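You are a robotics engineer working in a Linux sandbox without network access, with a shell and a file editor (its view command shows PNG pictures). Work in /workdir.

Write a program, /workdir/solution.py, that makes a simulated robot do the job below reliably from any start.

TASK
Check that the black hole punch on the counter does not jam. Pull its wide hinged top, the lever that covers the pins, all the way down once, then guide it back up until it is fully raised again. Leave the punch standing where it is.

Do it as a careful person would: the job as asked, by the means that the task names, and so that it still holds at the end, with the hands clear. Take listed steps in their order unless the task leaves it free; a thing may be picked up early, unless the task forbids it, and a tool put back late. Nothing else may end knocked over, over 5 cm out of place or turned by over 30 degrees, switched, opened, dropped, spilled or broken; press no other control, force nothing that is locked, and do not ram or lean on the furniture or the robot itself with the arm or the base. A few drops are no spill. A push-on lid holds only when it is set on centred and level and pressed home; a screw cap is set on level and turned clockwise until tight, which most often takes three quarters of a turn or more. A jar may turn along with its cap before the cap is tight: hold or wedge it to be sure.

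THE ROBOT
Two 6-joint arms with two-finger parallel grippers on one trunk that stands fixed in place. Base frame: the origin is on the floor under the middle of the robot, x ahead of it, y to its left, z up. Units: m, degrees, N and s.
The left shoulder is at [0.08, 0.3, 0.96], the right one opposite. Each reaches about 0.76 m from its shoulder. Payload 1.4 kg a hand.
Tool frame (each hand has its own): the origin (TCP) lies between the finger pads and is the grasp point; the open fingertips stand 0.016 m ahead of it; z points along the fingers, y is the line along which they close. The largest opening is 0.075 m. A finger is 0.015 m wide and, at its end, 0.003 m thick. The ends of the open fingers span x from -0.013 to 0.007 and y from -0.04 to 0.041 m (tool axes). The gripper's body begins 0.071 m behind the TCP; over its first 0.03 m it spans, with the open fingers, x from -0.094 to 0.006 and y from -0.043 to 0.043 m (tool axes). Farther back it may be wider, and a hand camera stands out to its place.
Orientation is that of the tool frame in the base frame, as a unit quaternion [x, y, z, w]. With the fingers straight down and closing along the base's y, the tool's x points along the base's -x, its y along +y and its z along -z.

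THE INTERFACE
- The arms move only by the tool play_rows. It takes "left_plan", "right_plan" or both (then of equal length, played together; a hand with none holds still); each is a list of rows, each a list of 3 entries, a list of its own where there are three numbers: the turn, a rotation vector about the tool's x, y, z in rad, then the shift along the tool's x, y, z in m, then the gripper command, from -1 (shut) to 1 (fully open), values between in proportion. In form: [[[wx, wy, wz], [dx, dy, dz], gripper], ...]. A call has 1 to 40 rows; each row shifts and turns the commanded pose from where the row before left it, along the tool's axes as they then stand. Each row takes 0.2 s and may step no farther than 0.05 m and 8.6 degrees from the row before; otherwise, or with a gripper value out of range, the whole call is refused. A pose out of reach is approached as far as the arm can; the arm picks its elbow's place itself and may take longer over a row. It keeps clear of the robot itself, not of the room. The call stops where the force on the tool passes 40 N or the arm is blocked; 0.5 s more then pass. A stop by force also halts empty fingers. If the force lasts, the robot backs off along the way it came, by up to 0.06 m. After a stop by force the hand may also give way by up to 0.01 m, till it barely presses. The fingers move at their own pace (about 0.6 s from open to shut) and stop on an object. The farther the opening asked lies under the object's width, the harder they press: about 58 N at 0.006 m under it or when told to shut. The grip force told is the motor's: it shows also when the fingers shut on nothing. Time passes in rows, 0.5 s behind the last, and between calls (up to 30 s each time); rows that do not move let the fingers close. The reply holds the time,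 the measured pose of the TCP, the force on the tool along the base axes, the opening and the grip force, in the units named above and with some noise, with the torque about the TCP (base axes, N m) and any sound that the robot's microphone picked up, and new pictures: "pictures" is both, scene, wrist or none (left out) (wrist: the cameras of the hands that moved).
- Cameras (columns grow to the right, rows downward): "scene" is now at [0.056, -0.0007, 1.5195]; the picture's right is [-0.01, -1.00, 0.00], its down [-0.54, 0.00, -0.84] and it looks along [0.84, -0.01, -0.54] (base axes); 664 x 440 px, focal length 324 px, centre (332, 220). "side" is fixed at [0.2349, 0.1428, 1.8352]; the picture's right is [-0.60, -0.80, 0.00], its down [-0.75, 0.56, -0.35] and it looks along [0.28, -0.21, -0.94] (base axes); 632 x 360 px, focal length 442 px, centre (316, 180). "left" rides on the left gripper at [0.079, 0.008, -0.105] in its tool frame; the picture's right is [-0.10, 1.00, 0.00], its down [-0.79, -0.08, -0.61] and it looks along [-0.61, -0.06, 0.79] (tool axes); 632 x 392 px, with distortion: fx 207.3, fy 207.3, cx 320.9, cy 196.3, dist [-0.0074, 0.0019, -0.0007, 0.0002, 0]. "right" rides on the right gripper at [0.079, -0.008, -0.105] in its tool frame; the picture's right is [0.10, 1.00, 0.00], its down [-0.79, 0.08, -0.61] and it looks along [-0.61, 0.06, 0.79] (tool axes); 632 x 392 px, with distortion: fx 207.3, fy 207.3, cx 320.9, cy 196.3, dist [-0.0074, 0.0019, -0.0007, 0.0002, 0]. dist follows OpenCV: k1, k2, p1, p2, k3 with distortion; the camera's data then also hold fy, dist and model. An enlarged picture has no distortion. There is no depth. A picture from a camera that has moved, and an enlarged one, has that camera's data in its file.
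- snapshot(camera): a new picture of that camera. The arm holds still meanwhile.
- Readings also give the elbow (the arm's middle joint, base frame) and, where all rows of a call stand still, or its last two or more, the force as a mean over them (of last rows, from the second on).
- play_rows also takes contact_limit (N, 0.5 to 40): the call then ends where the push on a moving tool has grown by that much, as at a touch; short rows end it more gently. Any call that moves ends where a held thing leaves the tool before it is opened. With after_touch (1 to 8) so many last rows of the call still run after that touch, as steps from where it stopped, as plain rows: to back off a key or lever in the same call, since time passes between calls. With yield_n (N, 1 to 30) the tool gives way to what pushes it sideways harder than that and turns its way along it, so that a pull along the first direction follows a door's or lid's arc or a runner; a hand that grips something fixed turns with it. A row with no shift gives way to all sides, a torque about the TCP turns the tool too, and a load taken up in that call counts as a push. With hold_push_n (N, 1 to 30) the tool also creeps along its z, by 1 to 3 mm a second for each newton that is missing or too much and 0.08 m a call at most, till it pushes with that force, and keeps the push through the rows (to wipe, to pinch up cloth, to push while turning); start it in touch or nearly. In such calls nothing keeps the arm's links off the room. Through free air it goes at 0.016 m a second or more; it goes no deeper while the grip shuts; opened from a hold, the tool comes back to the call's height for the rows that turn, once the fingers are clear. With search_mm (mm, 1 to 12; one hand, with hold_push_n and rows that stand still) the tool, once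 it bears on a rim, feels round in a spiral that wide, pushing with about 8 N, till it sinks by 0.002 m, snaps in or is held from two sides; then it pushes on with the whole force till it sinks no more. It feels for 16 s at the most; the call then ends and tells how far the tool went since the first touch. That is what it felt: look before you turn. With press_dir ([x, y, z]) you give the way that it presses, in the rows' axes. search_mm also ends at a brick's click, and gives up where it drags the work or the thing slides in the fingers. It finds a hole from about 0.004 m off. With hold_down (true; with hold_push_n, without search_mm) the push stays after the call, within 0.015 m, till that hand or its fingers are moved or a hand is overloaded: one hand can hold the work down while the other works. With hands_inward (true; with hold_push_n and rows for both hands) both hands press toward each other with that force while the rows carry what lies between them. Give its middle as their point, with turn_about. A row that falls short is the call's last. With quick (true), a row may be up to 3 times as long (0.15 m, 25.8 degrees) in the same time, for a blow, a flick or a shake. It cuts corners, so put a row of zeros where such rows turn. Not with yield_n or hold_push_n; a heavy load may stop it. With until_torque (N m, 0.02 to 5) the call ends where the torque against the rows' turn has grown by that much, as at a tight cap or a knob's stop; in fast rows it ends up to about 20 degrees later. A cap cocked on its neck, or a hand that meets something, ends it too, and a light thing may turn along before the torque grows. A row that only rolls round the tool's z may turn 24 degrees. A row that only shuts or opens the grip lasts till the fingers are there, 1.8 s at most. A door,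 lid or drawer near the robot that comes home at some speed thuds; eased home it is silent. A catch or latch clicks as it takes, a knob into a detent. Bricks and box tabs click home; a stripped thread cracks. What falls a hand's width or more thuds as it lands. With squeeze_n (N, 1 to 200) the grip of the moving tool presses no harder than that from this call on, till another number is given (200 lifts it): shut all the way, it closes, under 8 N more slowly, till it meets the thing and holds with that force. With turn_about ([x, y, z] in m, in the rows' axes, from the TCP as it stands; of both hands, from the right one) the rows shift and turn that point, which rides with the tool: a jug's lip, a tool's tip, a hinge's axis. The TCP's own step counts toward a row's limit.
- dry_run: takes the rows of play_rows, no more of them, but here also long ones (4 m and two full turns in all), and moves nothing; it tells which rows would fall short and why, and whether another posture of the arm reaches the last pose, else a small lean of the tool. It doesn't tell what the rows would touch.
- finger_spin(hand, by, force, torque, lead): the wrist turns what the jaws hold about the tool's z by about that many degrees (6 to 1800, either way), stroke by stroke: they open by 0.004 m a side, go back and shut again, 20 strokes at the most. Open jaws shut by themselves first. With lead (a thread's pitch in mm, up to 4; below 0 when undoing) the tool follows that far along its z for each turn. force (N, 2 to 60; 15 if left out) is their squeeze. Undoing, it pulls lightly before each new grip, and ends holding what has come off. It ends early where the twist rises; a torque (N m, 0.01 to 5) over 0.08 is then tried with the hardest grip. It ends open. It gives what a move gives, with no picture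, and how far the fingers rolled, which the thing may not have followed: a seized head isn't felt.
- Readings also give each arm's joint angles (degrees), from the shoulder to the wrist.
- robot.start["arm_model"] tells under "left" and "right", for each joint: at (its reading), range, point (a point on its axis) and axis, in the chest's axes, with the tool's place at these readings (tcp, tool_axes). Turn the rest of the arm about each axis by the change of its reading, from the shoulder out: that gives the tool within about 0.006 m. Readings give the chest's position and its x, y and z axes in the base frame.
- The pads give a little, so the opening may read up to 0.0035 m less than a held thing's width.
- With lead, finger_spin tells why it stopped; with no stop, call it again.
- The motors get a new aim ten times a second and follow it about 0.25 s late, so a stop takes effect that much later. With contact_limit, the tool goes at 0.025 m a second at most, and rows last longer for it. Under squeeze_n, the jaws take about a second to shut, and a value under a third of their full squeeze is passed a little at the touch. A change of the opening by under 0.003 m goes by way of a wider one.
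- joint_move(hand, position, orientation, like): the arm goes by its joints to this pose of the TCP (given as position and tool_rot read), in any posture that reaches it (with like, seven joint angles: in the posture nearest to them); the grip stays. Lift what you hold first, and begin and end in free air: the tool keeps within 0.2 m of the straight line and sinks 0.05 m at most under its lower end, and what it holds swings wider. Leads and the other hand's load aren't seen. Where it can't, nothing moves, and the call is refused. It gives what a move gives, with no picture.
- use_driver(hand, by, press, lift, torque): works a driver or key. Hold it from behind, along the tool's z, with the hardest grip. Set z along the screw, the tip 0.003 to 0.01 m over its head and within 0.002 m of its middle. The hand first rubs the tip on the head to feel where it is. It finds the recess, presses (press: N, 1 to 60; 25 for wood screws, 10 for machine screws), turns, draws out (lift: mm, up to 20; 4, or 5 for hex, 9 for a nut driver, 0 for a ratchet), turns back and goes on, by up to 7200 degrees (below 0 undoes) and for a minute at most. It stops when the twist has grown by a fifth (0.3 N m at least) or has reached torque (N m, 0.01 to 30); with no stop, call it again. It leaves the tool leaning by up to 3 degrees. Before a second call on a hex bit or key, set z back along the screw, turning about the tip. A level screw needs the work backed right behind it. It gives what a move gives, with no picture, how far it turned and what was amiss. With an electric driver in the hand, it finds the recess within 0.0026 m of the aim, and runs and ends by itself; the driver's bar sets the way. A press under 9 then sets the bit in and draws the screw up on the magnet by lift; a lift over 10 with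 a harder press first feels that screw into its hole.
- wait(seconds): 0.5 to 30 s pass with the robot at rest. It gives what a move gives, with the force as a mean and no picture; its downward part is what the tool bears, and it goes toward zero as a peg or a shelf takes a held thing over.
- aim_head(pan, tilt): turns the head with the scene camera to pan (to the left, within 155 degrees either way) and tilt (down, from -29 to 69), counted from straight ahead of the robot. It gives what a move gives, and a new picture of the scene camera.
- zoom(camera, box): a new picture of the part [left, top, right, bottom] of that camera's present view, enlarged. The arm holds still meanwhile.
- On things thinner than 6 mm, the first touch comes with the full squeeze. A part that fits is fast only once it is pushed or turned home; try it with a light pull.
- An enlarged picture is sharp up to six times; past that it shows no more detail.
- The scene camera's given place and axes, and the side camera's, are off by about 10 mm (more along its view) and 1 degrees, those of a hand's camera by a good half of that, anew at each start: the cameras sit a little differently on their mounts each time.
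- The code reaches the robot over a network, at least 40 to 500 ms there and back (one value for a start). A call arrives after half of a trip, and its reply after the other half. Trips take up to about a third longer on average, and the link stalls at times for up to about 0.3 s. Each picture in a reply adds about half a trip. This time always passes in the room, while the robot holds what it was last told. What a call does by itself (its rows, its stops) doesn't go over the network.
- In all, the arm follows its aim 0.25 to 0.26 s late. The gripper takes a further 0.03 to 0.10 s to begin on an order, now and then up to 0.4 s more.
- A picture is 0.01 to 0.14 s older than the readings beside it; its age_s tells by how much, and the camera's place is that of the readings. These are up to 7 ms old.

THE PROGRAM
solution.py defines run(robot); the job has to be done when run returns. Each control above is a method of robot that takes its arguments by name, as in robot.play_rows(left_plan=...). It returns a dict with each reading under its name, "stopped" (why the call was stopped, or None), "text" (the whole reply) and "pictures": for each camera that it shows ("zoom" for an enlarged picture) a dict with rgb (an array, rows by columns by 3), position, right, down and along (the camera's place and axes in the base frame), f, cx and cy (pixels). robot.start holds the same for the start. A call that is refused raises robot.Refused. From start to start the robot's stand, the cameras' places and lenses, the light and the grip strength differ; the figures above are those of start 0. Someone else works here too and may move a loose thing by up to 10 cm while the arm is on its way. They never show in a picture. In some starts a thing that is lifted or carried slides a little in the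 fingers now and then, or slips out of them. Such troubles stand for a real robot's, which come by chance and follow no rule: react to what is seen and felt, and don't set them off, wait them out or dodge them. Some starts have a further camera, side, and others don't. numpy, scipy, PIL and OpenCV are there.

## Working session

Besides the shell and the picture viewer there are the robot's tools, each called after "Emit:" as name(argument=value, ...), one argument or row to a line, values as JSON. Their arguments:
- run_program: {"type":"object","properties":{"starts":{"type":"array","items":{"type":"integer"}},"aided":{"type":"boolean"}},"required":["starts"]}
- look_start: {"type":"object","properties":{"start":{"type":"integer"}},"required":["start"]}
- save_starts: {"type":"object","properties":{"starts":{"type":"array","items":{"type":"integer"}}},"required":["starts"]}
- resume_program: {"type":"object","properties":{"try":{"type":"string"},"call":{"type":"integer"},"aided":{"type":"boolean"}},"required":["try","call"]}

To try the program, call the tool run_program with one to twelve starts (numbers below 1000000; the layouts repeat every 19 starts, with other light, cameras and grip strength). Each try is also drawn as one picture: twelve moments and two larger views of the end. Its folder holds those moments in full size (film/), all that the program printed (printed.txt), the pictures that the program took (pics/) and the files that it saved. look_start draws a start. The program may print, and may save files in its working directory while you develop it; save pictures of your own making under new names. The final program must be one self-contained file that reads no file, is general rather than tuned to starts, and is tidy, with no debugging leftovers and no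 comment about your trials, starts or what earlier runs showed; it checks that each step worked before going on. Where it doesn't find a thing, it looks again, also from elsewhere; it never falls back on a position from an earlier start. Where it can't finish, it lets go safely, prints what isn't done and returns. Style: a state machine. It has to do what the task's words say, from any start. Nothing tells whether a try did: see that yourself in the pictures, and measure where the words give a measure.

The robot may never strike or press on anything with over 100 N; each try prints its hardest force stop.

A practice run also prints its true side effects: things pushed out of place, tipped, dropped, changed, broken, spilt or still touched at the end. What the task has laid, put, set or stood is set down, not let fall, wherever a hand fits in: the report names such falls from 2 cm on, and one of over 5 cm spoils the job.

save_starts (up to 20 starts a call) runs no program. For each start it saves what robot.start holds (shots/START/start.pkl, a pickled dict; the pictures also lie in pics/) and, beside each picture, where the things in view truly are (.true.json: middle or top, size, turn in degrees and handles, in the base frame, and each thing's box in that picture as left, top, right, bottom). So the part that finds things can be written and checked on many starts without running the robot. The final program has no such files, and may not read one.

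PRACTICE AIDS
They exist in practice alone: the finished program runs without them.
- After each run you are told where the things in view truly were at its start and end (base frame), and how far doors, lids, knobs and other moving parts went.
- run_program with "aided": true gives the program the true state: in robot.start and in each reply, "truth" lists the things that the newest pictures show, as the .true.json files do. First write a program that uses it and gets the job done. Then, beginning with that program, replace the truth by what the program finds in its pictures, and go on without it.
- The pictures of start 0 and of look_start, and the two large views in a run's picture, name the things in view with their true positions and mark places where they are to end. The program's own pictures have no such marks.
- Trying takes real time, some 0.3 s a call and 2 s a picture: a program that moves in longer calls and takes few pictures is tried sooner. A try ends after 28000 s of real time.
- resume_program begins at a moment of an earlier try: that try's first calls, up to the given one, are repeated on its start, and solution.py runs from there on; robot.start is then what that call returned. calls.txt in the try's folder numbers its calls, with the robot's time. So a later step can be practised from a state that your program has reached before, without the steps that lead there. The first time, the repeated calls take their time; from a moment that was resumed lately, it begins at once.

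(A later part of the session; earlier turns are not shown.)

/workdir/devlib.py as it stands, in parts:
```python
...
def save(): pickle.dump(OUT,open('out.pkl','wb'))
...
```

```bash
cd /workdir && cat mk.sh && wc -l src/*.py devlog.py && cat src/b_arm.py src/c_main.py
```

```text
cd /workdir; cat src/a_vision.py src/b_arm.py src/c_main.py "$@" > solution.py
  254 src/a_vision.py
  131 src/b_arm.py
  317 src/c_main.py
   47 devlog.py
  749 total


# ---------------------------------------------------------------- moving

UP = np.array([0.0, 0.0, 1.0])
FULL_OPENING = 0.075
STIFFNESS = np.array([80.0, 80.0, 80.0, 10.0, 10.0, 10.0])  # N m per radian of lag, shoulder to wrist
READY = np.radians([0, -8, 102, 46, 90, 0])                 # hand drawn back, above counter height
STRAIGHTEST_ELBOW = np.radians(33)
FINGER_PITCH, LEAST_PITCH = np.radians([46, 10])
JOINT_MARGIN = np.radians(3)
FORWARD_SHARE = 0.7
LAG_ALLOWED = 0.046      # a move that ends farther from its command may count as blocked;
LAG_PER_NEWTON = 0.004   # under load it may lag more,
LAG_PER_RADIAN = 0.115   # and less where the hand truly points higher than it reads


class Stopped(Exception):
    """A move ended before its last row."""


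class Arm:
    """One arm, moved in joint space. Rows are relative, so it keeps track of its own command.
    It works with one finger over the other: upper is the side of the tool's y that is on top,
    heading the way the fingers point, and the tip is the end of the upper finger."""

    def __init__(self, robot, hand):
        self.robot, self.hand, self.reply = robot, hand, robot.start
        model = robot.start["arm_model"][hand]
        chest, chest_axes = np.array(robot.start["chest position"]), np.array(robot.start["chest axes"])
        self.real = [i for i, axis in enumerate(model["axis"]) if any(axis)]
        self.home = np.radians(model["at"])[self.real]
        self.lowest, self.highest = np.radians(model["range"])[self.real].T
        self.pivots = np.array(model["point"])[self.real] @ chest_axes + chest
        self.spindles = np.array(model["axis"])[self.real] @ chest_axes
        self.home_tcp = np.array(model["tcp"]) @ chest_axes + chest
        self.home_axes = Rotation.from_matrix((np.array(model["tool_axes"]) @ chest_axes).T).as_matrix()
        self.command = self.home.copy()
        self.opening, self.squeezing = FULL_OPENING, False
        self.upper, self.heading = 1, 0.0

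    @property
    def joints(self):
        return np.radians(self.reply[self.hand + "_joint angles"])[self.real]

    @property
    def width(self):
        return self.reply[self.hand + "_width"]

    def pose(self, reply):
        return np.array(reply[self.hand + "_position"]), Rotation.from_quat(reply[self.hand + "_tool_rot"]).as_matrix()

    def chain(self, joints):
        """The TCP, the tool's axes (as columns), and a point and the direction of each joint's axis."""
        turn, shift, pivots, spindles = np.eye(3), np.zeros(3), [], []
        steps = Rotation.from_rotvec(self.spindles * (joints - self.home)[:, None]).as_matrix()
        for pivot, spindle, step in zip(self.pivots, self.spindles, steps):
            pivots.append(turn @ pivot + shift)
            spindles.append(turn @ spindle)
            shift = shift + turn @ (pivot - step @ pivot)
            turn = turn @ step
        return turn @ self.home_tcp + shift, turn @ self.home_axes, np.array(pivots), np.array(spindles)

    def tip_of(self, tcp, axes):
        return tcp + axes @ (FINGER_END + [0, self.upper * self.opening / 2, 0])

    def tip_at(self, joints):
        return self.tip_of(*self.chain(joints)[:2])

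    def posture(self, tip, pitch=FINGER_PITCH, roll=0.0):
        """The joints that bring the tip nearest to that point, with the fingers pitched down as far
        as the reach allows and rolled about their length as far as the wrist allows."""
        def misses(joints):
            tcp, axes = self.chain(joints)[:2]
            x, y, z = Rotation.from_rotvec(-self.heading * UP).apply(axes.T)
            return np.r_[20 * (self.tip_of(tcp, axes) - tip),
                         np.arctan2(z[1], z[0]),
                         min(pitch + np.arcsin(z[2]), 10 * (joints[2] - STRAIGHTEST_ELBOW)),
                         min(roll - np.arctan2(x[2], self.upper * y[2]),
                             self.highest[5] - JOINT_MARGIN - abs(joints[5]))]

        way = tip - self.pivots[0]
        mirror = np.sign(self.spindles[0, 2])
        guess = np.r_[mirror * np.arctan2(way[1], way[0]), np.radians([45, 50, 35, 90, 90 * mirror * self.upper])]
        return np.clip(least_squares(misses, guess, method="lm").x, self.lowest, self.highest)

    def reaches(self, tip):
        tcp, axes = self.chain(self.posture(tip))[:2]
        return np.linalg.norm(self.tip_of(tcp, axes) - tip) < 0.005 and -axes[2, 2] > np.sin(LEAST_PITCH)

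    def push(self, joints):
        """The force to give for each newton downward: pushing along the arm too spares the soft wrist."""
        return FORWARD_SHARE * np.cross(self.chain(joints)[3][1], UP) - UP

    def pressing(self, joints, force):
        """The command with which the soft joints, standing at these angles, give that force at the tip."""
        _, _, pivots, spindles = self.chain(joints)
        return joints + np.cross(spindles, self.tip_at(joints) - pivots) @ force / STIFFNESS

    def strain(self, joints):
        """How much of the lag that a move may end with is used up by each newton of that push."""
        push = self.push(joints)
        lag = self.chain(self.pressing(joints, push))[0] - self.chain(joints)[0]
        return max(np.linalg.norm(lag) - LAG_PER_NEWTON * np.linalg.norm(push), 0.002)

    def follow(self, postures, **options):
        grip = -1.0 if self.squeezing else 2 * self.opening / FULL_OPENING - 1
        poses = [self.chain(joints)[:2] for joints in [self.command] + postures]
        rows = [[Rotation.from_matrix(axes.T @ next_axes).as_rotvec().tolist(), ((next_tcp - tcp) @ axes).tolist(), grip]
                for (tcp, axes), (next_tcp, next_axes) in zip(poses, poses[1:])]
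        self.reply = self.robot.play_rows(**{self.hand + "_plan": rows}, **options)
        self.arrive(postures[-1])

    def glide(self, goal, rows=6, rest=2, **options):
        """Eases over to the goal in at least so many rows, and rests there."""
        rows = int(np.clip(np.degrees(np.linalg.norm(goal - self.command)) / 5, rows, 40 - rest))
        shares = np.append(0.5 - 0.5 * np.cos(np.linspace(0, np.pi, rows + 1)[1:]), np.ones(rest))
        self.follow([self.command + share * (goal - self.command) for share in shares], **options)

    def pin(self):
        """Sets the robot's commanded pose to the one kept here. For free air only."""
        tcp, axes = self.chain(self.command)[:2]
        self.reply = self.robot.joint_move(hand=self.hand, position=tcp.tolist(),
                                           orientation=Rotation.from_matrix(axes).as_quat().tolist())
        self.arrive(self.command)

    def arrive(self, goal):
        if self.reply["stopped"]:
            self.command = self.joints
            raise Stopped(self.reply["stopped"])
        self.command = goal


# ---------------------------------------------------------------- the job

GRIP_SPOT = np.array([-0.039, -0.039])  # upper fingertip on the lever, near a corner of its free edge
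GRIP_SKEW = np.radians(21)              # the fingers point this much from along the hinge toward it
GRIP_WIDTHS = (0.011, 0.025)            # openings at which the lever's corner is well between the pads
APPROACH_OPENING = 0.04
SQUEEZE = 9.0
HOVER, NEAR, CLOSE = 0.08, 0.035, 0.018  # heights of the tip over the lever

TOUCH_FORCE = 2.0                       # the lever's spring holds this much without giving way
SPRING_FORCE = 10.0                     # and about this much at the end of its stroke
PULL_FORCES = (13.0, 16.0, 20.0)        # tried in turn until the lever is down
STROKE_ROLL = np.radians(24)            # keeps the upper pad on the lever's very edge
STROKE_PITCH = np.radians(8)            # the fingers get steeper as their tips sink

GOOD_FIT = 0.75
DOWN_FROM = FULL_STROKE - np.radians(0.5)
THUD_FROM = FULL_STROKE / 4
UP_TO = np.radians(1.5)
IN_PLACE = 0.02
HEAD_SWEEP = ((0, 40), (40, 40), (-40, 40), (0, 60), (0, 20), (80, 40), (-80, 40))
MOST_VISITS = 6


class Unfinished(Exception):
    """The job cannot go on."""


def stroke_share(force):
    """How far down the lever is expected under that force."""
    return np.interp(force, (TOUCH_FORCE, SPRING_FORCE), (0, 1))


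class Job:
    """A state machine: each state is a method that does one step, checks it and names the next."""

    def __init__(self, robot):
        self.robot = robot
        self.arms = [Arm(robot, hand) for hand in ("right", "left")]
        self.arm = None           # the arm at work
        self.offsets = {}         # for each hand, the correction of its camera's place
        self.punch = None         # the punch's state as last seen
        self.place = None         # where it was seen before it was touched
        self.level = None         # its axes, as it stands on the counter
        self.spot = None          # where on it the tip belongs
        self.aim = None           # where the tip is sent to; once it grips, where it took hold
        self.force = 0.0          # how hard it presses down
        self.pulled = self.raised = False

    # ---- looking

    def wide_views(self):
        if self.punch is None:
            yield View(self.robot.start["pictures"]["scene"])
        for pan, tilt in HEAD_SWEEP:
            yield View(self.robot.aim_head(pan=pan, tilt=tilt)["pictures"]["scene"])
        if "side" in self.robot.start["pictures"]:
            yield View(self.robot.snapshot(camera="side")["pictures"]["side"])

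    def look_closely(self, guess):
        """Turns the head to a guessed punch and fits it in an enlarged picture."""
        way = guess[:3] - self.robot.start["pictures"]["scene"]["position"]
        pan, tilt = np.degrees([np.arctan2(way[1], way[0]), np.arctan2(-way[2], np.hypot(*way[:2]))])
        reply = self.robot.aim_head(pan=float(np.clip(pan, -150, 150)), tilt=float(np.clip(tilt, -25, 68)))
        view = View(reply["pictures"]["scene"])
        half = view.size / 8
        middle = np.clip(view.pixels(guess[:3] + 0.03 * UP), half, view.size - half)
        box = np.r_[middle - half, middle + half].astype(int).tolist()
        view = View(self.robot.zoom(camera="scene", box=box)["pictures"]["zoom"])
        _, state = view.match(punch_shape, guess, 80, (0.92, 0.96, 1.0, 1.04, 1.08))
        return view.fit(punch_shape, state, [0.05, 0.05, 0.05, 0.2, 0.01, 0.01, 0.01], 10)

    def look_by_hand(self, angle=0.0):
        """Finds the punch anew in the hand's newest picture, with the lever near that angle.
        Gives the way from the tip to its spot on the raised lever; None if the punch isn't seen."""
        arm = self.arm
        tcp, axes = arm.pose(arm.reply)
        view = View(arm.reply["pictures"][arm.hand])
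        view.origin -= axes @ self.offsets[arm.hand]
        fingers = view.silhouette([piece @ axes.T + tcp for piece in finger_shape(arm.width)])
        view.hidden = cv2.dilate(fingers, np.ones((7, 7), np.uint8))
        view.hidden[int(view.pixels(tcp + axes @ FINGER_ROOT)[1]):] = 1
        for span, depths in ((20, (0.95, 1.0, 1.05)), (70, np.linspace(0.8, 1.2, 5)), (200, np.geomspace(0.6, 1.7, 12))):
            _, state = view.match(punch_shape, np.r_[self.punch[:6], angle], span, depths)
            share, state = view.fit(punch_shape, state, [0.02, 0.02, 0.02, 0.06, 0.06, 0.06, 0.1], 10)
            if share > GOOD_FIT:
                self.punch = state
                return self.level @ (self.spot - (arm.tip_of(tcp, axes) - state[:3]) @ attitude(state))
        return None

    # ---- working the lever

    def over(self, point, height):
        """A place above a point from which the fingers have a free way down to it."""
        back = -np.array([np.cos(self.arm.heading), np.sin(self.arm.heading), 0])
        return point + height * UP + 0.5 * max(height - NEAR, 0) * back

    def on_lever(self, share):
        """The posture that holds the lever at that share of its stroke."""
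        tip = self.aim + self.level @ (swing(self.spot, share * FULL_STROKE) - self.spot)
        return self.arm.posture(tip, FINGER_PITCH + share * STROKE_PITCH, share * STROKE_ROLL)

    def stroke(self, *legs):
        """Follows the lever along its arc while the force goes, leg by leg, to a value in a number
        of rows. Gives the lever's angle as seen then; None if it isn't seen."""
        commands = []
        for goal, rows in legs:
            for force in np.linspace(self.force, goal, rows + 1)[1:]:
                joints = self.on_lever(stroke_share(force))
                commands.append(self.arm.pressing(joints, force * self.arm.push(joints)))
            self.force = goal
        self.arm.follow(commands, pictures="wrist")
        return None if self.look_by_hand(stroke_share(self.force) * FULL_STROKE) is None else self.punch[6]

    def steady_force(self):
        """The greatest force with which a move can end without the arm counting as blocked. The
        punch stands level, so its seeming lean tells how far the hand's pitch is misread."""
        joints = self.on_lever(1.0)
        lean = Rotation.from_matrix(attitude(self.punch) @ self.level.T).as_rotvec() @ self.arm.chain(joints)[3][1]
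        return (LAG_ALLOWED - LAG_PER_RADIAN * lean) / self.arm.strain(joints)

    def let_go(self):
        """Takes the load off, opens the fingers and draws them out, back and up."""
        arm = self.arm
        if self.force > TOUCH_FORCE:
            self.stroke((0.0, 20))
        self.force, arm.squeezing, arm.opening = 0.0, False, APPROACH_OPENING
        arm.glide(arm.command, rows=1)
        self.aim = self.over(arm.tip_at(arm.joints), NEAR) - 0.03 * arm.pose(arm.reply)[1][:, 2]
        arm.glide(arm.posture(self.aim), rows=8, pictures="wrist")

    def draw_back(self):
        self.arm.glide(READY, rows=14)
        self.arm.pin()

    # ---- states

    def find(self):
        for view in self.wide_views():
            for _, guess in punch_candidates(view)[:4]:
                share, state = self.look_closely(guess)
                if share > GOOD_FIT:
                    self.punch = state
                    self.level = Rotation.from_rotvec(state[3] * UP).as_matrix()
                    return self.choose_hand
        raise Unfinished("the punch is not to be seen")

    def choose_hand(self):
        """Takes the hand and the corner of the lever with the least strain and the straightest wrist."""
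        options = []
        for arm in self.arms:
            for side in (1, -1):
                spot = lever_top(*GRIP_SPOT * (side, 1))
                arm.upper, arm.heading = side, self.punch[3] + np.pi / 2 - side * (np.pi / 2 - GRIP_SKEW)
                point = self.punch[:3] + self.level @ spot
                if arm.reaches(point):
                    joints = arm.posture(point)
                    cost = arm.strain(joints) * (1 + abs(joints[4] - READY[4]))
                    options.append((cost, arm, side, arm.heading, spot))
        if not options:
            raise Unfinished("neither hand reaches the lever")
        _, self.arm, self.arm.upper, self.arm.heading, self.spot = min(options, key=lambda option: option[0])
        self.draw_back()
        return self.reach if self.arm.hand in self.offsets else self.calibrate

    def calibrate(self):
        """Learns from the sight of its own fingers how the hand's camera sits on its mount."""
        arm, reply = self.arm, self.robot.start
        for roll in np.radians([45, -45, 90, 0]):
            offset = finger_offset(View(reply["pictures"][arm.hand]), *arm.pose(reply), reply[arm.hand + "_width"])
            if offset is not None:
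                self.offsets[arm.hand] = offset
                return self.reach
            arm.glide(np.r_[READY[:5], roll], pictures="wrist")
            reply = arm.reply
        raise Unfinished("the hand's camera doesn't show the fingers")

    def reach(self):
        self.arm.opening = APPROACH_OPENING
        self.aim = self.over(self.punch[:3] + self.level @ self.spot, HOVER)
        self.arm.glide(self.arm.posture(self.aim), squeeze_n=SQUEEZE, pictures="wrist")
        return self.align

    def align(self):
        """Steers the tip by the hand's camera to just over its spot."""
        arm = self.arm
        for _ in range(10):
            way = self.look_by_hand()
            if way is None:
                break
            miss = np.hypot(*way[:2])
            if miss < 0.004 and -way[2] < (NEAR + CLOSE) / 2:
                self.aim = arm.tip_at(arm.joints) + way
                self.place = self.punch[:3]
                return self.touch
            if not arm.reaches(self.aim + way):
                break
            self.aim = self.over(self.aim + way, CLOSE if miss < 0.01 else NEAR)
            arm.glide(arm.posture(self.aim), pictures="wrist")
        return self.start_over

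    def touch(self):
        """Rests the upper finger on the lever, with the lower one under its edge."""
        arm = self.arm
        for _ in range(3):
            arm.glide(arm.pressing(arm.posture(self.aim), -TOUCH_FORCE * UP), pictures="wrist")
            way = self.look_by_hand()
            if way is None or np.linalg.norm(way) > 0.012:
                break
            if np.hypot(*way[:2]) < 0.004:
                self.aim[2] = arm.tip_at(arm.joints)[2]
                return self.grip
            self.aim[:2] += 0.8 * way[:2]
            arm.glide(arm.posture(self.over(self.aim, CLOSE)))
        return self.try_again

    def grip(self):
        """Brings the lower finger up to the lever and squeezes lightly."""
        arm = self.arm
        arm.opening = np.mean(GRIP_WIDTHS)
        centred = arm.pressing(arm.posture(self.aim), -TOUCH_FORCE * UP)
        arm.opening = GRIP_WIDTHS[1] + 0.001
        arm.glide(centred, rows=3, rest=0)
        arm.squeezing = True
        arm.glide(centred, rows=4)
        if not GRIP_WIDTHS[0] < arm.width < GRIP_WIDTHS[1]:
            return self.try_again
        arm.opening = arm.width
        self.aim, self.force = arm.tip_at(arm.joints), TOUCH_FORCE
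        return self.pull

    def pull(self):
        """Pulls the lever down onto its stop. It is there if it is seen there or heard to arrive."""
        for force in PULL_FORCES:
            steady = min(force, self.steady_force())
            angle = self.stroke((force, 12), (force, 4), (steady, 1 + int(force - steady)))
            heard = "thud" in self.arm.reply["text"]
            if angle is not None and angle > (THUD_FROM if heard else DOWN_FROM):
                self.pulled = True
                return self.guide_up
        raise Unfinished("the lever doesn't go all the way down; it may be jammed")

    def guide_up(self):
        """Lets the lever rise slowly in the grip, and lifts it lightly if it stays behind."""
        for force, rows in ((0.0, 22), (-1.0, 3), (-2.0, 3)):
            angle = self.stroke((force, rows), (force, 2))
            if angle is not None and angle < UP_TO:
                break
        return self.release

    def release(self):
        self.let_go()
        return self.verify

    def verify(self):
        """Sees that the lever stays up by itself and that the punch stands where it stood."""
        for _ in range(3):
            if self.look_by_hand() is not None and self.punch[6] < UP_TO:
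                self.raised = True
                if np.hypot(*(self.punch[:2] - self.place[:2])) > IN_PLACE:
                    raise Unfinished("the punch has not stayed in its place")
                return self.finish
            self.aim = self.over(self.aim, CLOSE)
            self.arm.glide(self.arm.posture(self.aim), pictures="wrist")
        raise Unfinished("the lever is not seen fully raised; it may be jammed")

    def finish(self):
        self.arm.glide(READY)
        print("The lever went all the way down and is fully raised again: the punch does not jam.")

    def try_again(self):
        self.let_go()
        return self.start_over

    def start_over(self):
        self.arm.glide(self.arm.posture(self.over(self.arm.tip_at(self.arm.joints), HOVER)))
        self.arm.glide(READY)
        return self.find

    # ---- running

    def after_stop(self, state):
        """A stop takes the load off the arm. A lever that has been down is not pulled again."""
        self.force = 0.0
        self.pulled |= state == self.pull and "thud" in self.arm.reply["text"]
        return self.release if self.pulled else self.try_again

    def give_up(self, reason):
        for _ in range(2 if self.arm else 0):
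            with suppress(Stopped, self.robot.Refused):
                if not np.allclose(self.arm.command[:5], READY[:5], atol=0.2):
                    self.let_go()
                    self.arm.glide(READY)
                break
            self.force = 0.0
        steps = {"pulling the lever all the way down": self.pulled, "guiding it back up": self.raised}
        print(f"Not finished: {reason}.", *(f"Not done: {step}." for step, done in steps.items() if not done))

    def run(self):
        state, visits = self.find, Counter()
        try:
            while state:
                visits[state] += 1
                if visits[state] > MOST_VISITS:
                    raise Unfinished("the hand gets no good hold of the lever")
                try:
                    state = state()
                except Stopped:
                    state = self.after_stop(state)
        except (Unfinished, self.robot.Refused) as reason:
            self.give_up(reason)


def run(robot):
    Job(robot).run()
```

```bash
cd /workdir && cat src/a_vision.py; cat devlog.py; cat sm.sh lg.sh
```

```text
"""Checks a hole punch: grips its lever, pulls it all the way down once and guides it back up."""

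from collections import Counter
from contextlib import suppress

import cv2
import numpy as np
from scipy.ndimage import map_coordinates
from scipy.optimize import least_squares
from scipy.spatial.transform import Rotation

# ---------------------------------------------------------------- shapes
# A shape is a list of convex pieces, each an array of corners. Punch frame: origin under the
# middle of the base, x along the hinge, y from the lever's free edge to the hinge, z up.
# A state places a shape: [x, y, z, yaw, lean about y, lean about x, lever angle or opening].

HINGE = np.array([0.0, 0.029, 0.034])
LEVER_HALF_WIDTH = 0.054
FREE_EDGE_Y = -0.0437
HINGE_EDGE_Y = 0.0307
FULL_STROKE = np.radians(16.0)


def rounded_box(half_x, y0, y1, z0, z1, corner, bevel):
    rings = ((bevel, z0), (0, z0 + bevel), (0, z1 - bevel), (0.3 * bevel, z1 - 0.3 * bevel), (bevel, z1))
    return np.array([[sx * (half_x - corner + (corner - inset) * np.cos(a)), y + sy * (corner - inset) * np.sin(a), z]
                     for inset, z in rings
                     for sx in (-1, 1)
                     for sy, y in ((-1, y0 + corner), (1, y1 - corner))
                     for a in np.radians([0, 30, 60, 90])])


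def lever_top(x, y):
    """The point of the raised lever's upper face over (x, y)."""
    s = (y - HINGE_EDGE_Y) / (FREE_EDGE_Y - HINGE_EDGE_Y)
    arch = 4 * s * (1 - s) * (0.0087 - 0.0052 * s)
    crown = 0.0029 * (1 - (x / LEVER_HALF_WIDTH) ** 2)
    return np.stack([x, y, 0.0386 + 0.0328 * s + arch + crown], -1)


def lever_rib(s):
    """The lever's cross-section at the share s of the way from the hinge to the free edge."""
    across = np.linspace(-1, 1, 7)
    edge = FREE_EDGE_Y - 0.0034 * (1 - across ** 2)
    top = lever_top(across * LEVER_HALF_WIDTH, HINGE_EDGE_Y + s * (edge - HINGE_EDGE_Y))
    return np.vstack([top, top - (0.0045 + 0.0014 * s) * np.array([0, 0.276, 0.961])])


def between(ribs):
    return [np.vstack(pair) for pair in zip(ribs, ribs[1:])]


def swing(points, angle):
    """Where points of the lever are when it is pressed down by that angle."""
    return Rotation.from_rotvec([angle, 0, 0]).apply(points - HINGE) + HINGE


PUNCH_BODY = [rounded_box(0.058, -0.0525, 0.0525, 0.0, 0.0147, 0.0096, 0.0015),
              rounded_box(0.0517, 0.0, 0.044, 0.012, 0.0373, 0.0035, 0.0035)]
PUNCH_LEVER = between([lever_rib(s) for s in np.linspace(0, 1, 7)])

# Cross-sections of a finger in the tool frame: z, its two ends in x, inner face, outer face.
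FINGER_RIBS = ((0.016, 0.0053, -0.0067, -0.0006, 0.0022),
               (-0.0073, 0.0054, -0.0254, -0.0003, 0.0059),
               (-0.056, 0.0057, -0.076, 0.0041, 0.0253))
FINGER_END = np.array([0.0, 0.0, 0.016])
FINGER_WAIST = np.array([0.006, 0.0, -0.034])
FINGER_ROOT = np.array([0.006, 0.0, -0.05])


def punch_shape(angle):
    return PUNCH_BODY + [swing(piece, angle) for piece in PUNCH_LEVER]


def finger_shape(opening):
    return [piece for side in (-1, 1) for piece in between(
        [np.array([[x, side * (opening / 2 + y), z] for x in (x0, x1) for y in (inner, outer)])
         for z, x0, x1, inner, outer in FINGER_RIBS])]


def attitude(state):
    return Rotation.from_euler("zyx", state[3:6]).as_matrix()


def placed(shape, state):
    turn = attitude(state)
    return [piece @ turn.T + state[:3] for piece in shape(state[6])]


# ---------------------------------------------------------------- seeing

class View:
    """A picture with its camera, in which dark shapes are found by their outline."""

    def __init__(self, picture):
        self.origin = np.array(picture["position"], float)
        self.axes = np.array([picture[name] for name in ("right", "down", "along")], float)
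        self.f = float(picture["f"])
        self.centre = np.array([picture["cx"], picture["cy"]], float)
        light = np.asarray(picture["rgb"]).max(2).astype(np.float32)
        if picture.get("dist") is not None:
            ideal = np.array([[self.f, 0, self.centre[0]], [0, self.f, self.centre[1]], [0, 0, 1]])
            lens = ideal.copy()
            lens[1, 1] = picture.get("fy", self.f)
            maps = cv2.initUndistortRectifyMap(lens, np.array(picture["dist"], float), None, ideal,
                                               light.shape[::-1], cv2.CV_32FC1)
            light = cv2.remap(light, *maps, cv2.INTER_LINEAR, borderMode=cv2.BORDER_REPLICATE)
        self.light = cv2.GaussianBlur(light, (0, 0), 0.8)
        self.size = np.array(light.shape[::-1])
        self.dark = np.clip((0.7 - self.light / np.percentile(self.light, 60)) / 0.25, 0, 1).astype(np.float32)
        self.hidden = np.zeros(light.shape, np.uint8)

    def depth(self, points):
        return (points - self.origin) @ self.axes[2]

    def pixels(self, points):
        local = (points - self.origin) @ self.axes.T
        return self.centre + self.f * local[..., :2] / np.maximum(local[..., 2:], 0.01)

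    def point(self, pixel, depth):
        return self.origin + depth * np.append((pixel - self.centre) / self.f, 1) @ self.axes

    def shows(self, pixels, margin):
        return ((pixels >= margin) & (pixels < self.size - margin)).all(-1)

    def silhouette(self, pieces):
        mask = np.zeros(self.light.shape, np.uint8)
        for piece in pieces:
            cv2.fillConvexPoly(mask, cv2.convexHull(np.round(16 * self.pixels(piece)).astype(np.int32)), 1, shift=4)
        return mask

    def outline(self, pieces):
        """Samples of the visible outline: the two corners each lies between, its share of the
        way from one to the other, its pixel and the outward normal there."""
        samples, first = [], 0
        for piece in pieces:
            corners = self.pixels(piece)
            a = cv2.convexHull(corners.astype(np.float32), returnPoints=False).ravel()
            b = np.roll(a, -1)
            sides = corners[b] - corners[a]
            lengths = np.linalg.norm(sides, axis=1)
            ends = np.append(0, np.cumsum(lengths))
            along = np.arange(1.0, ends[-1], max(2.0, ends[-1] / 150))
            k = np.searchsorted(ends, along) - 1
            share = (along - ends[k]) / lengths[k]
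            samples.append(np.c_[first + a[k], first + b[k], share, corners[a[k]] + share[:, None] * sides[k],
                                 sides[k, 1] / lengths[k], -sides[k, 0] / lengths[k]])
            first += len(piece)
        samples = np.vstack(samples)
        samples = samples[self.shows(samples[:, 3:5], 5)]
        u, v = np.round(samples[:, 3:5] + 2 * samples[:, 5:]).astype(int).T
        samples = samples[(self.silhouette(pieces) | self.hidden)[v, u] == 0]
        return samples[:, :2].astype(int), samples[:, 2:3], samples[:, 3:5], samples[:, 5:]

    def edges(self, pixels, normals, reach):
        """How far along each normal the picture steps from dark to light, and whether it does."""
        steps = np.arange(-reach - 1.5, reach + 1.6, 0.5)
        line = pixels[:, None] + steps[:, None] * normals[:, None]
        light = map_coordinates(self.light, [line[..., 1], line[..., 0]], order=1, mode="nearest")
        rise = light[:, 6:] - light[:, :-6]
        best, each = rise.argmax(1), np.arange(len(pixels))
        peak = np.clip(rise - 0.6 * rise[each, best, None], 0, None)
        peak *= np.abs(np.arange(rise.shape[1]) - best[:, None]) <= 4
        return peak @ steps[3:-3] / (peak.sum(1) + 1e-9), rise[each, best] > 0.25 * light[each, best] + 4

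    def match(self, shape, guess, span, depths):
        """Shifts a shape by up to span pixels, at these multiples of its distance, to where the
        picture is dark inside it and light around it. Gives a score up to 1, and the state."""
        best = (0.0, guess)
        pieces = placed(shape, guess)
        middle = np.vstack(pieces).mean(0)
        dark = np.pad((self.dark - 0.5) * (1 - self.hidden), span)
        for factor in depths:
            mask = self.silhouette([piece + (factor - 1) * (middle - self.origin) for piece in pieces])
            mask &= 1 - self.hidden
            area = cv2.countNonZero(mask)
            rim = 2 * int(1 + np.sqrt(area) / 12) + 1
            grown = cv2.dilate(mask, np.ones((rim, rim), np.uint8)) & (1 - self.hidden)
            ring = grown - mask
            if area < 100 or not ring.any():
                continue
            x, y, w, h = cv2.boundingRect(grown)
            box = np.s_[y:y + h, x:x + w]
            template = (mask[box] / area - ring[box] / cv2.countNonZero(ring)).astype(np.float32)
            scores = cv2.matchTemplate(dark[y:y + h + 2 * span, x:x + w + 2 * span], template, cv2.TM_CCORR)
            _, score, _, shift = cv2.minMaxLoc(scores)
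            if score > best[0]:
                moved = self.point(self.pixels(middle) + shift - span, factor * self.depth(middle))
                best = (score, np.r_[guess[:3] + moved - middle, guess[3:]])
        return best

    def fit(self, shape, guess, spread, reach):
        """Pulls a shape's outline onto the edges within reach pixels; spread tells how far each
        part of the state may be off. Gives the share of the outline that fits, and the state."""
        state, spread = np.array(guess, float), np.array(spread)
        for reach in np.geomspace(reach, 2.5, 9):
            pieces = placed(shape, state)
            ends, share, pixels, normals = self.outline(pieces)
            if len(pixels) < 30:
                return 0.0, state
            gaps, found = self.edges(pixels, normals, reach)
            corners = self.pixels(np.vstack(pieces))
            slopes = []
            for nudge in np.diag(1e-3 * spread):
                moves = (self.pixels(np.vstack(placed(shape, state + nudge))) - corners) / 1e-3
                slopes.append((((1 - share) * moves[ends[:, 0]] + share * moves[ends[:, 1]]) * normals).sum(1))
            slopes, misses = np.array(slopes), gaps
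            for scale in (reach, reach / 2, reach / 4, reach / 4):
                weighted = slopes * found / (scale ** 2 + misses ** 2) / 4
                step = np.linalg.solve(weighted @ slopes.T + np.eye(7), weighted @ gaps + (guess - state) / spread)
                misses = gaps - step @ slopes
            state += step * spread
        size = np.ptp(corners, axis=0).max()
        return np.mean(found & (np.abs(misses) < 0.5 + size / 250)), state

    def dark_spots(self, smallest, largest):
        """The middles and radii of the dark patches with a radius in that range, in pixels."""
        solid = cv2.morphologyEx((self.dark > 0.5).astype(np.uint8), cv2.MORPH_CLOSE, np.ones((5, 5), np.uint8))
        radii = cv2.distanceTransform(solid, cv2.DIST_L2, 5)
        while True:
            _, radius, _, pixel = cv2.minMaxLoc(radii)
            if radius < smallest:
                return
            if radius <= largest:
                yield np.array(pixel, float), radius
            cv2.circle(radii, pixel, int(2 * radius), 0, -1)


def punch_candidates(view):
    """The dark things in a wide view that could be the punch, the likeliest first."""
    found = []
    for pixel, radius in view.dark_spots(0.05 * view.f / 1.4, 0.06 * view.f / 0.35):
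        foot = view.point(pixel, 0.052 * view.f / radius) - [0, 0, 0.03]
        if not view.shows(pixel, radius) or np.hypot(*foot[:2]) > 1.3:
            continue
        turns = [view.match(punch_shape, np.r_[foot, yaw, 0, 0, 0], int(radius), (0.85, 0.95, 1.05, 1.17))
                 for yaw in np.radians(np.arange(-180, 180, 20))]
        turns = sorted((turn for turn in turns if turn[0] > 0.55), key=lambda turn: -turn[0])
        fits = [view.fit(punch_shape, state, [0.05, 0.05, 0.05, 0.3, 0.01, 0.01, 0.01], 4) for _, state in turns[:5]]
        found += sorted(fits, key=lambda fit: -fit[0])[:2]
    return sorted((fit for fit in found if fit[0] > 0.4), key=lambda fit: -fit[0])


def finger_offset(view, tcp, axes, opening):
    """How far the fingers appear from where the hand camera's stated place puts them, in the
    tool's axes; None if the picture doesn't show them well."""
    view.origin, view.axes = (view.origin - tcp) @ axes, view.axes @ axes
    state = np.r_[np.zeros(6), opening]
    for span in (32, 4):
        view.hidden[:] = 0
        view.hidden[int(view.pixels(state[:3] + FINGER_WAIST)[1]):] = 1
        _, state = view.match(finger_shape, state, span, 1 + np.linspace(-1, 1, 7) * span / 300)
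        share, state = view.fit(finger_shape, state, [0.01, 0.01, 0.01, 0.008, 0.008, 0.008, 1e-4], 5)
    return state[:3] + attitude(state) @ FINGER_END - FINGER_END if share > 0.7 else None


# ======== development logging (not part of the final file)
import pickle,time as _t
np.set_printoptions(precision=1,suppress=True,linewidth=200)
_OUT=[];_LOG=[]
def _L(*a): _LOG.append(' '.join(str(x) for x in a))
def _thing(r,n):
    l=[o for o in r.get('truth',[]) if o['name']==n]
    return l[0] if l else {}
def _wrap(name):
    f=getattr(Job,name)
    def g(self):
        self._s=name
        try: return f(self)
        except Exception as e: _L('!!',name,type(e).__name__,str(e)[:80]);raise
        finally:
            if name=='grip': _L('grip w',self.arm.width)
            if name in('try_again','start_over'): _L('>>',name)
    g.__name__=name;setattr(Job,name,g)
for _n in 'find choose_hand calibrate reach align touch grip pull guide_up release verify finish try_again start_over'.split(): _wrap(_n)
_fit=View.fit
def _f(self,*a):
    r=_fit(self,*a);View.sh.append(round(float(r[0]),2));return r
View.fit=_f;View.sh=[]
_lc=Job.look_closely
def _g(self,guess):
    r=_lc(self,guess);_L('zoom',round(r[0],2),1000*r[1][:3],np.degrees(r[1][3:]),'from',1000*guess[:3]);return r
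Job.look_closely=_g
_lh=Job.look_by_hand
def _h(self,angle=0.):
    View.sh=[];w=_lh(self,angle);a=self.arm;r=a.reply;_OUT.append((self._s,dict(r,fit=(self.offsets[a.hand],self.punch))))
    x=''
    if self._s in('pull','guide_up'):
        dq=np.degrees(a.command-a.joints);pos=1000*np.linalg.norm(a.chain(a.command)[0]-a.pose(r)[0])
        x=f"F{self.force:.1f} dq {dq[1:5]} pos {pos:.0f} w {a.width} {'THUD' if 'thud' in r['text'] else ''}"
        if w is not None: w2=self.spot-swing(self.spot-w@self.level,-self.punch[6]);x+=f' slip {-1000*w2[:2]}'
    if self._s=='touch': x=f"{a.hand} q {np.degrees(a.joints).round().astype(int)} tilt {np.degrees(self.punch[3:6])} dz {1000*(self.punch[2]-.91):.0f}"
    if self._s=='verify': x=f"moved {1000*(self.punch[:3]-self.place)}"
    _L(self._s,View.sh,None if w is None else -1000*w,f'seen {np.degrees(self.punch[6]):.1f}',_thing(r,'hole punch lever').get('now',''),x,'REACH' if 'out of reach' in r['text'] else '')
    return w
Job.look_by_hand=_h
def run(robot):
    t=_t.process_time()
    try: Job(robot).run()
    finally:
        _L('cpu',round(_t.process_time()-t,1));open('log.txt','w').write('\n'.join(_LOG)+'\n');pickle.dump(_OUT,open('out.pkl','wb'))
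for d in runs/$1_start*; do echo "== ${d#*start} $(grep -c ^align $d/log.txt) aligns, min fit $(grep -E '^(align|touch|pull|guide|verify)' $d/log.txt | grep -oE '^[a-z_]+ \[[^]]*\]' | grep -oE '[0-9.]+' | sort -n | head -1), $(grep ^zoom $d/log.txt | cut -d' ' -f1,2 | xargs)"; grep -vE '^(align|zoom|cpu|verify)' $d/log.txt | sed -E 's/ +/ /g; s/\[ /[/g; s/^(pull|guide_up) \[[^]]*\] \[[^]]*\]/\1/; s/^touch \[[^]]*\]/touch/; s/right q \[[^]]*\]//; s/F0.0 dq.*pos [0-9]+//' | xargs -d'\n'; done
for d in runs/$1_start*; do echo $d; cat $d/log.txt | sed -E 's/ +/ /g; s/\[ /[/g' | grep -v '^{'; done
```

```bash
cd /workdir && bash sm.sh 026; cat show.py; ls runs/026_start1027 runs/026_start1027/pics; cat runs/026_start1027/calls.txt | cut -c1-220
```

```text
== 1007 3 aligns, min fit 0.93, zoom 1.0
touch [3.5 -0. 3.3] seen 1.2  tilt [-0.1 -1.6 2.7] dz 12  grip w 0.0181 pull seen 15.8 F13.0 dq [6.1 1.1 4.5 2.2] pos 85 w 0.0189 THUD slip [-1.2 -1.6]  guide_up seen 0.2  w 0.0159 slip [-3.3 -2.5] 
== 1008 3 aligns, min fit 0.91, zoom 0.99
touch [-2.1 0.2 5. ] seen 0.2  tilt [0.7 -4.1 0.1] dz 20  grip w 0.0165 pull seen 15.6 F12.8 dq [5.8 3.2 5.9 2.7] pos 108 w 0.0174 THUD slip [-3.8 0.8]  guide_up seen 0.8  w 0.0081 slip [-9.1 -1.3] 
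== 1009 3 aligns, min fit 0.93, zoom 0.99
touch [2.9 2.4 3.9] seen 0.5  tilt [-0.7 4.3 0. ] dz -19  grip w 0.0174 pull seen 17.2 F13.0 dq [5.6 2.3 3. 3.2] pos 84 w 0.018 THUD slip [-1.9 2.7]  guide_up seen -0.3  w 0.0145 slip [-6.8 5.2] 
== 1010 3 aligns, min fit 0.92, zoom 1.0
touch [2. 1. 3.7] seen 0.1  tilt [-1.1 2. 1.5] dz -6  grip w 0.0174 pull seen 15.8 F13.0 dq [5.8 1.8 3.7 2. ] pos 86 w 0.0193 THUD slip [-0.6 0.7]  guide_up seen -0.0  w 0.0162 slip [-2.8 0.4] 
== 1011 3 aligns, min fit 0.94, zoom 1.0
touch [3.1 -0.7 3.7] seen 1.4  tilt [-0.9 -0.3 0.9] dz 2  grip w 0.0189 pull seen 14.9 F11.9 dq [5.8 2.1 5.4 2.6] pos 99 w 0.0202 THUD slip [1.1 -2.4]  guide_up seen -0.2  w 0.0144 slip [-3. -3.3] 
== 1012 4 aligns, min fit 0.92, zoom 0.98
touch [1.6 -0.7 2.7] seen 1.7  tilt [0.5 -1. 0. ] dz 4  grip w 0.0164 pull seen 16.1 F13.0 dq [5.3 2.3 3.1 3.1] pos 81 w 0.0178 THUD slip [-1.1 -0.8]  guide_up seen -0.1  w 0.0157 slip [-3. -0.7] 
== 1014 2 aligns, min fit 0.94, zoom 1.0
touch [-4.2 0.4 4.5] seen 0.1  tilt [-0.2 -0.9 1.2] dz 9  touch [-1.4 1.8 4.7] seen 0.1  tilt [-0.3 -0.9 1.3] dz 9  grip w 0.0178 pull seen 15.9 F12.2 dq [6.1 2.3 5.1 2.7] pos 102 w 0.0172 THUD slip [-3.6 4.4]  guide_up seen 0.8  w 0.012 slip [-9. 2.2] 
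== 1017 3 aligns, min fit 0.95, zoom 1.0
touch [-0.4 0.3 4.6] seen -0.2  tilt [-0.3 3.4 -0.4] dz -16  grip w 0.0161 pull seen 14.5 F10.3 dq [5.1 1.8 3.6 2.1] pos 83 w 0.0173 THUD slip [-2.7 -2.1]  guide_up seen -0.1  w 0.0136 slip [-4.9 -2.2] 
== 1020 4 aligns, min fit 0.77, zoom 1.0
touch [-0.1 0.4 4.7] seen -0.2  tilt [0.9 2.2 -3. ] dz -17  grip w 0.0178 pull seen 14.9 F10.2 dq [4.6 2.3 4.4 2.4] pos 85 w 0.0204 THUD slip [0.4 -1.1]  guide_up seen -0.1  w 0.0132 slip [-4.6 -2.9] 
== 1023 3 aligns, min fit 0.94, zoom 1.0
touch [1.1 0.7 3.7] seen -0.2  tilt [-1.9 3.7 1.6] dz -13  grip w 0.017 pull seen 16.4 F10.3 dq [4.8 2.5 3.9 1.8] pos 85 w 0.0189 THUD slip [1.1 -1.8]  guide_up seen -0.1  w 0.0145 slip [-3.1 0.5] 
== 1027 3 aligns, min fit 0.92, zoom 1.0
touch [-2.9 -0.2 4.4] seen -0.1  tilt [0.6 -3.6 0.9] dz 20  grip w 0.0126 pull seen 16.3 F13.0 dq [5.7 3.6 5.2 2.9] pos 107 w 0.0096 THUD slip [-7.4 -1.4]  !! guide_up Stopped stopped in row 14 (right hand): the held thing left the tool; the commanded pose
== 1030 3 aligns, min fit 0.96, zoom 1.0
touch [-1.4 0.8 4.1] seen -0.1  tilt [-1.5 -0.3 0.4] dz 3  grip w 0.0179 pull seen 14.9 F12.0 dq [6.2 1.6 5.5 2.6] pos 100 w 0.0178 THUD slip [-3.5 2.1]  guide_up seen -0.0  w 0.0146 slip [-6.6 2.7] 
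import sys,pickle,numpy as np,cv2
from PIL import Image
o=pickle.load(open(f'runs/{sys.argv[1]}/out.pkl','rb'))
sel=sys.argv[2:]
ims=[]
for tag,r in o:
    for c,p in r.get('pictures',{}).items():
        if not sel or tag in sel or c in sel or f'{tag}:{c}' in sel:
            im=np.zeros((440,664,3),np.uint8); a=p['rgb']; im[:a.shape[0],:a.shape[1]]=(255*(a/255.)**0.75)
            cv2.putText(im,f'{tag}:{c}',(5,20),0,0.7,(255,255,0),2); ims.append(im)
while len(ims)%3: ims.append(ims[0]*0)
Image.fromarray(np.vstack([np.hstack(ims[i:i+3]) for i in range(0,len(ims),3)])).save('my/z.png')
runs/026_start1027:
calls.txt
film
film.png
log.txt
out.pkl
pics
printed.txt
solution.py

runs/026_start1027/pics:
000_left.json
000_left.png
000_right.json
000_right.png
000_scene.json
000_scene.png
000_side.json
000_side.png
001_scene.json
001_scene.png
002_zoom.json
002_zoom.png
005_right.json
005_right.png
007_right.json
007_right.png
008_right.json
008_right.png
009_right.json
009_right.png
013_right.json
013_right.png
015_right.json
015_right.png
018_right.json
018_right.png
1 3.2 s aim_head
2 3.4 s zoom
3 7.4 s play_rows
4 8.2 s joint_move
5 14.3 s play_rows
6 16.7 s play_rows
7 19.0 s play_rows
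8 21.4 s play_rows
9 22.7 s play_rows
10 25.5 s play_rows
11 29.7 s play_rows
12 33.4 s play_rows
13 35.3 s play_rows
14 37.9 s play_rows
15 44.2 s play_rows
```

```bash
cd /workdir && python - <<'E'
import pickle,numpy as np,cv2
from PIL import Image
rows=[]
for s in (1027,1008,1010):
    o=pickle.load(open(f'runs/026_start{s}/out.pkl','rb'))
    ims=[]
    for tag,r in o:
        if tag in('touch','pull','guide_up','verify'):
            a=r['pictures']['right']['rgb']; im=(255*(a/255.)**0.6).astype(np.uint8)[60:330,170:480]
            im=cv2.resize(im,None,fx=1.6,fy=1.6,interpolation=cv2.INTER_CUBIC)
            cv2.putText(im,f'{s} {tag}',(5,20),0,0.7,(255,255,0),2); ims.append(im)
    rows.append(np.hstack(ims[:3]))
Image.fromarray(np.vstack(rows)).save('my/z.png')
E
```

```text
(no output)
```

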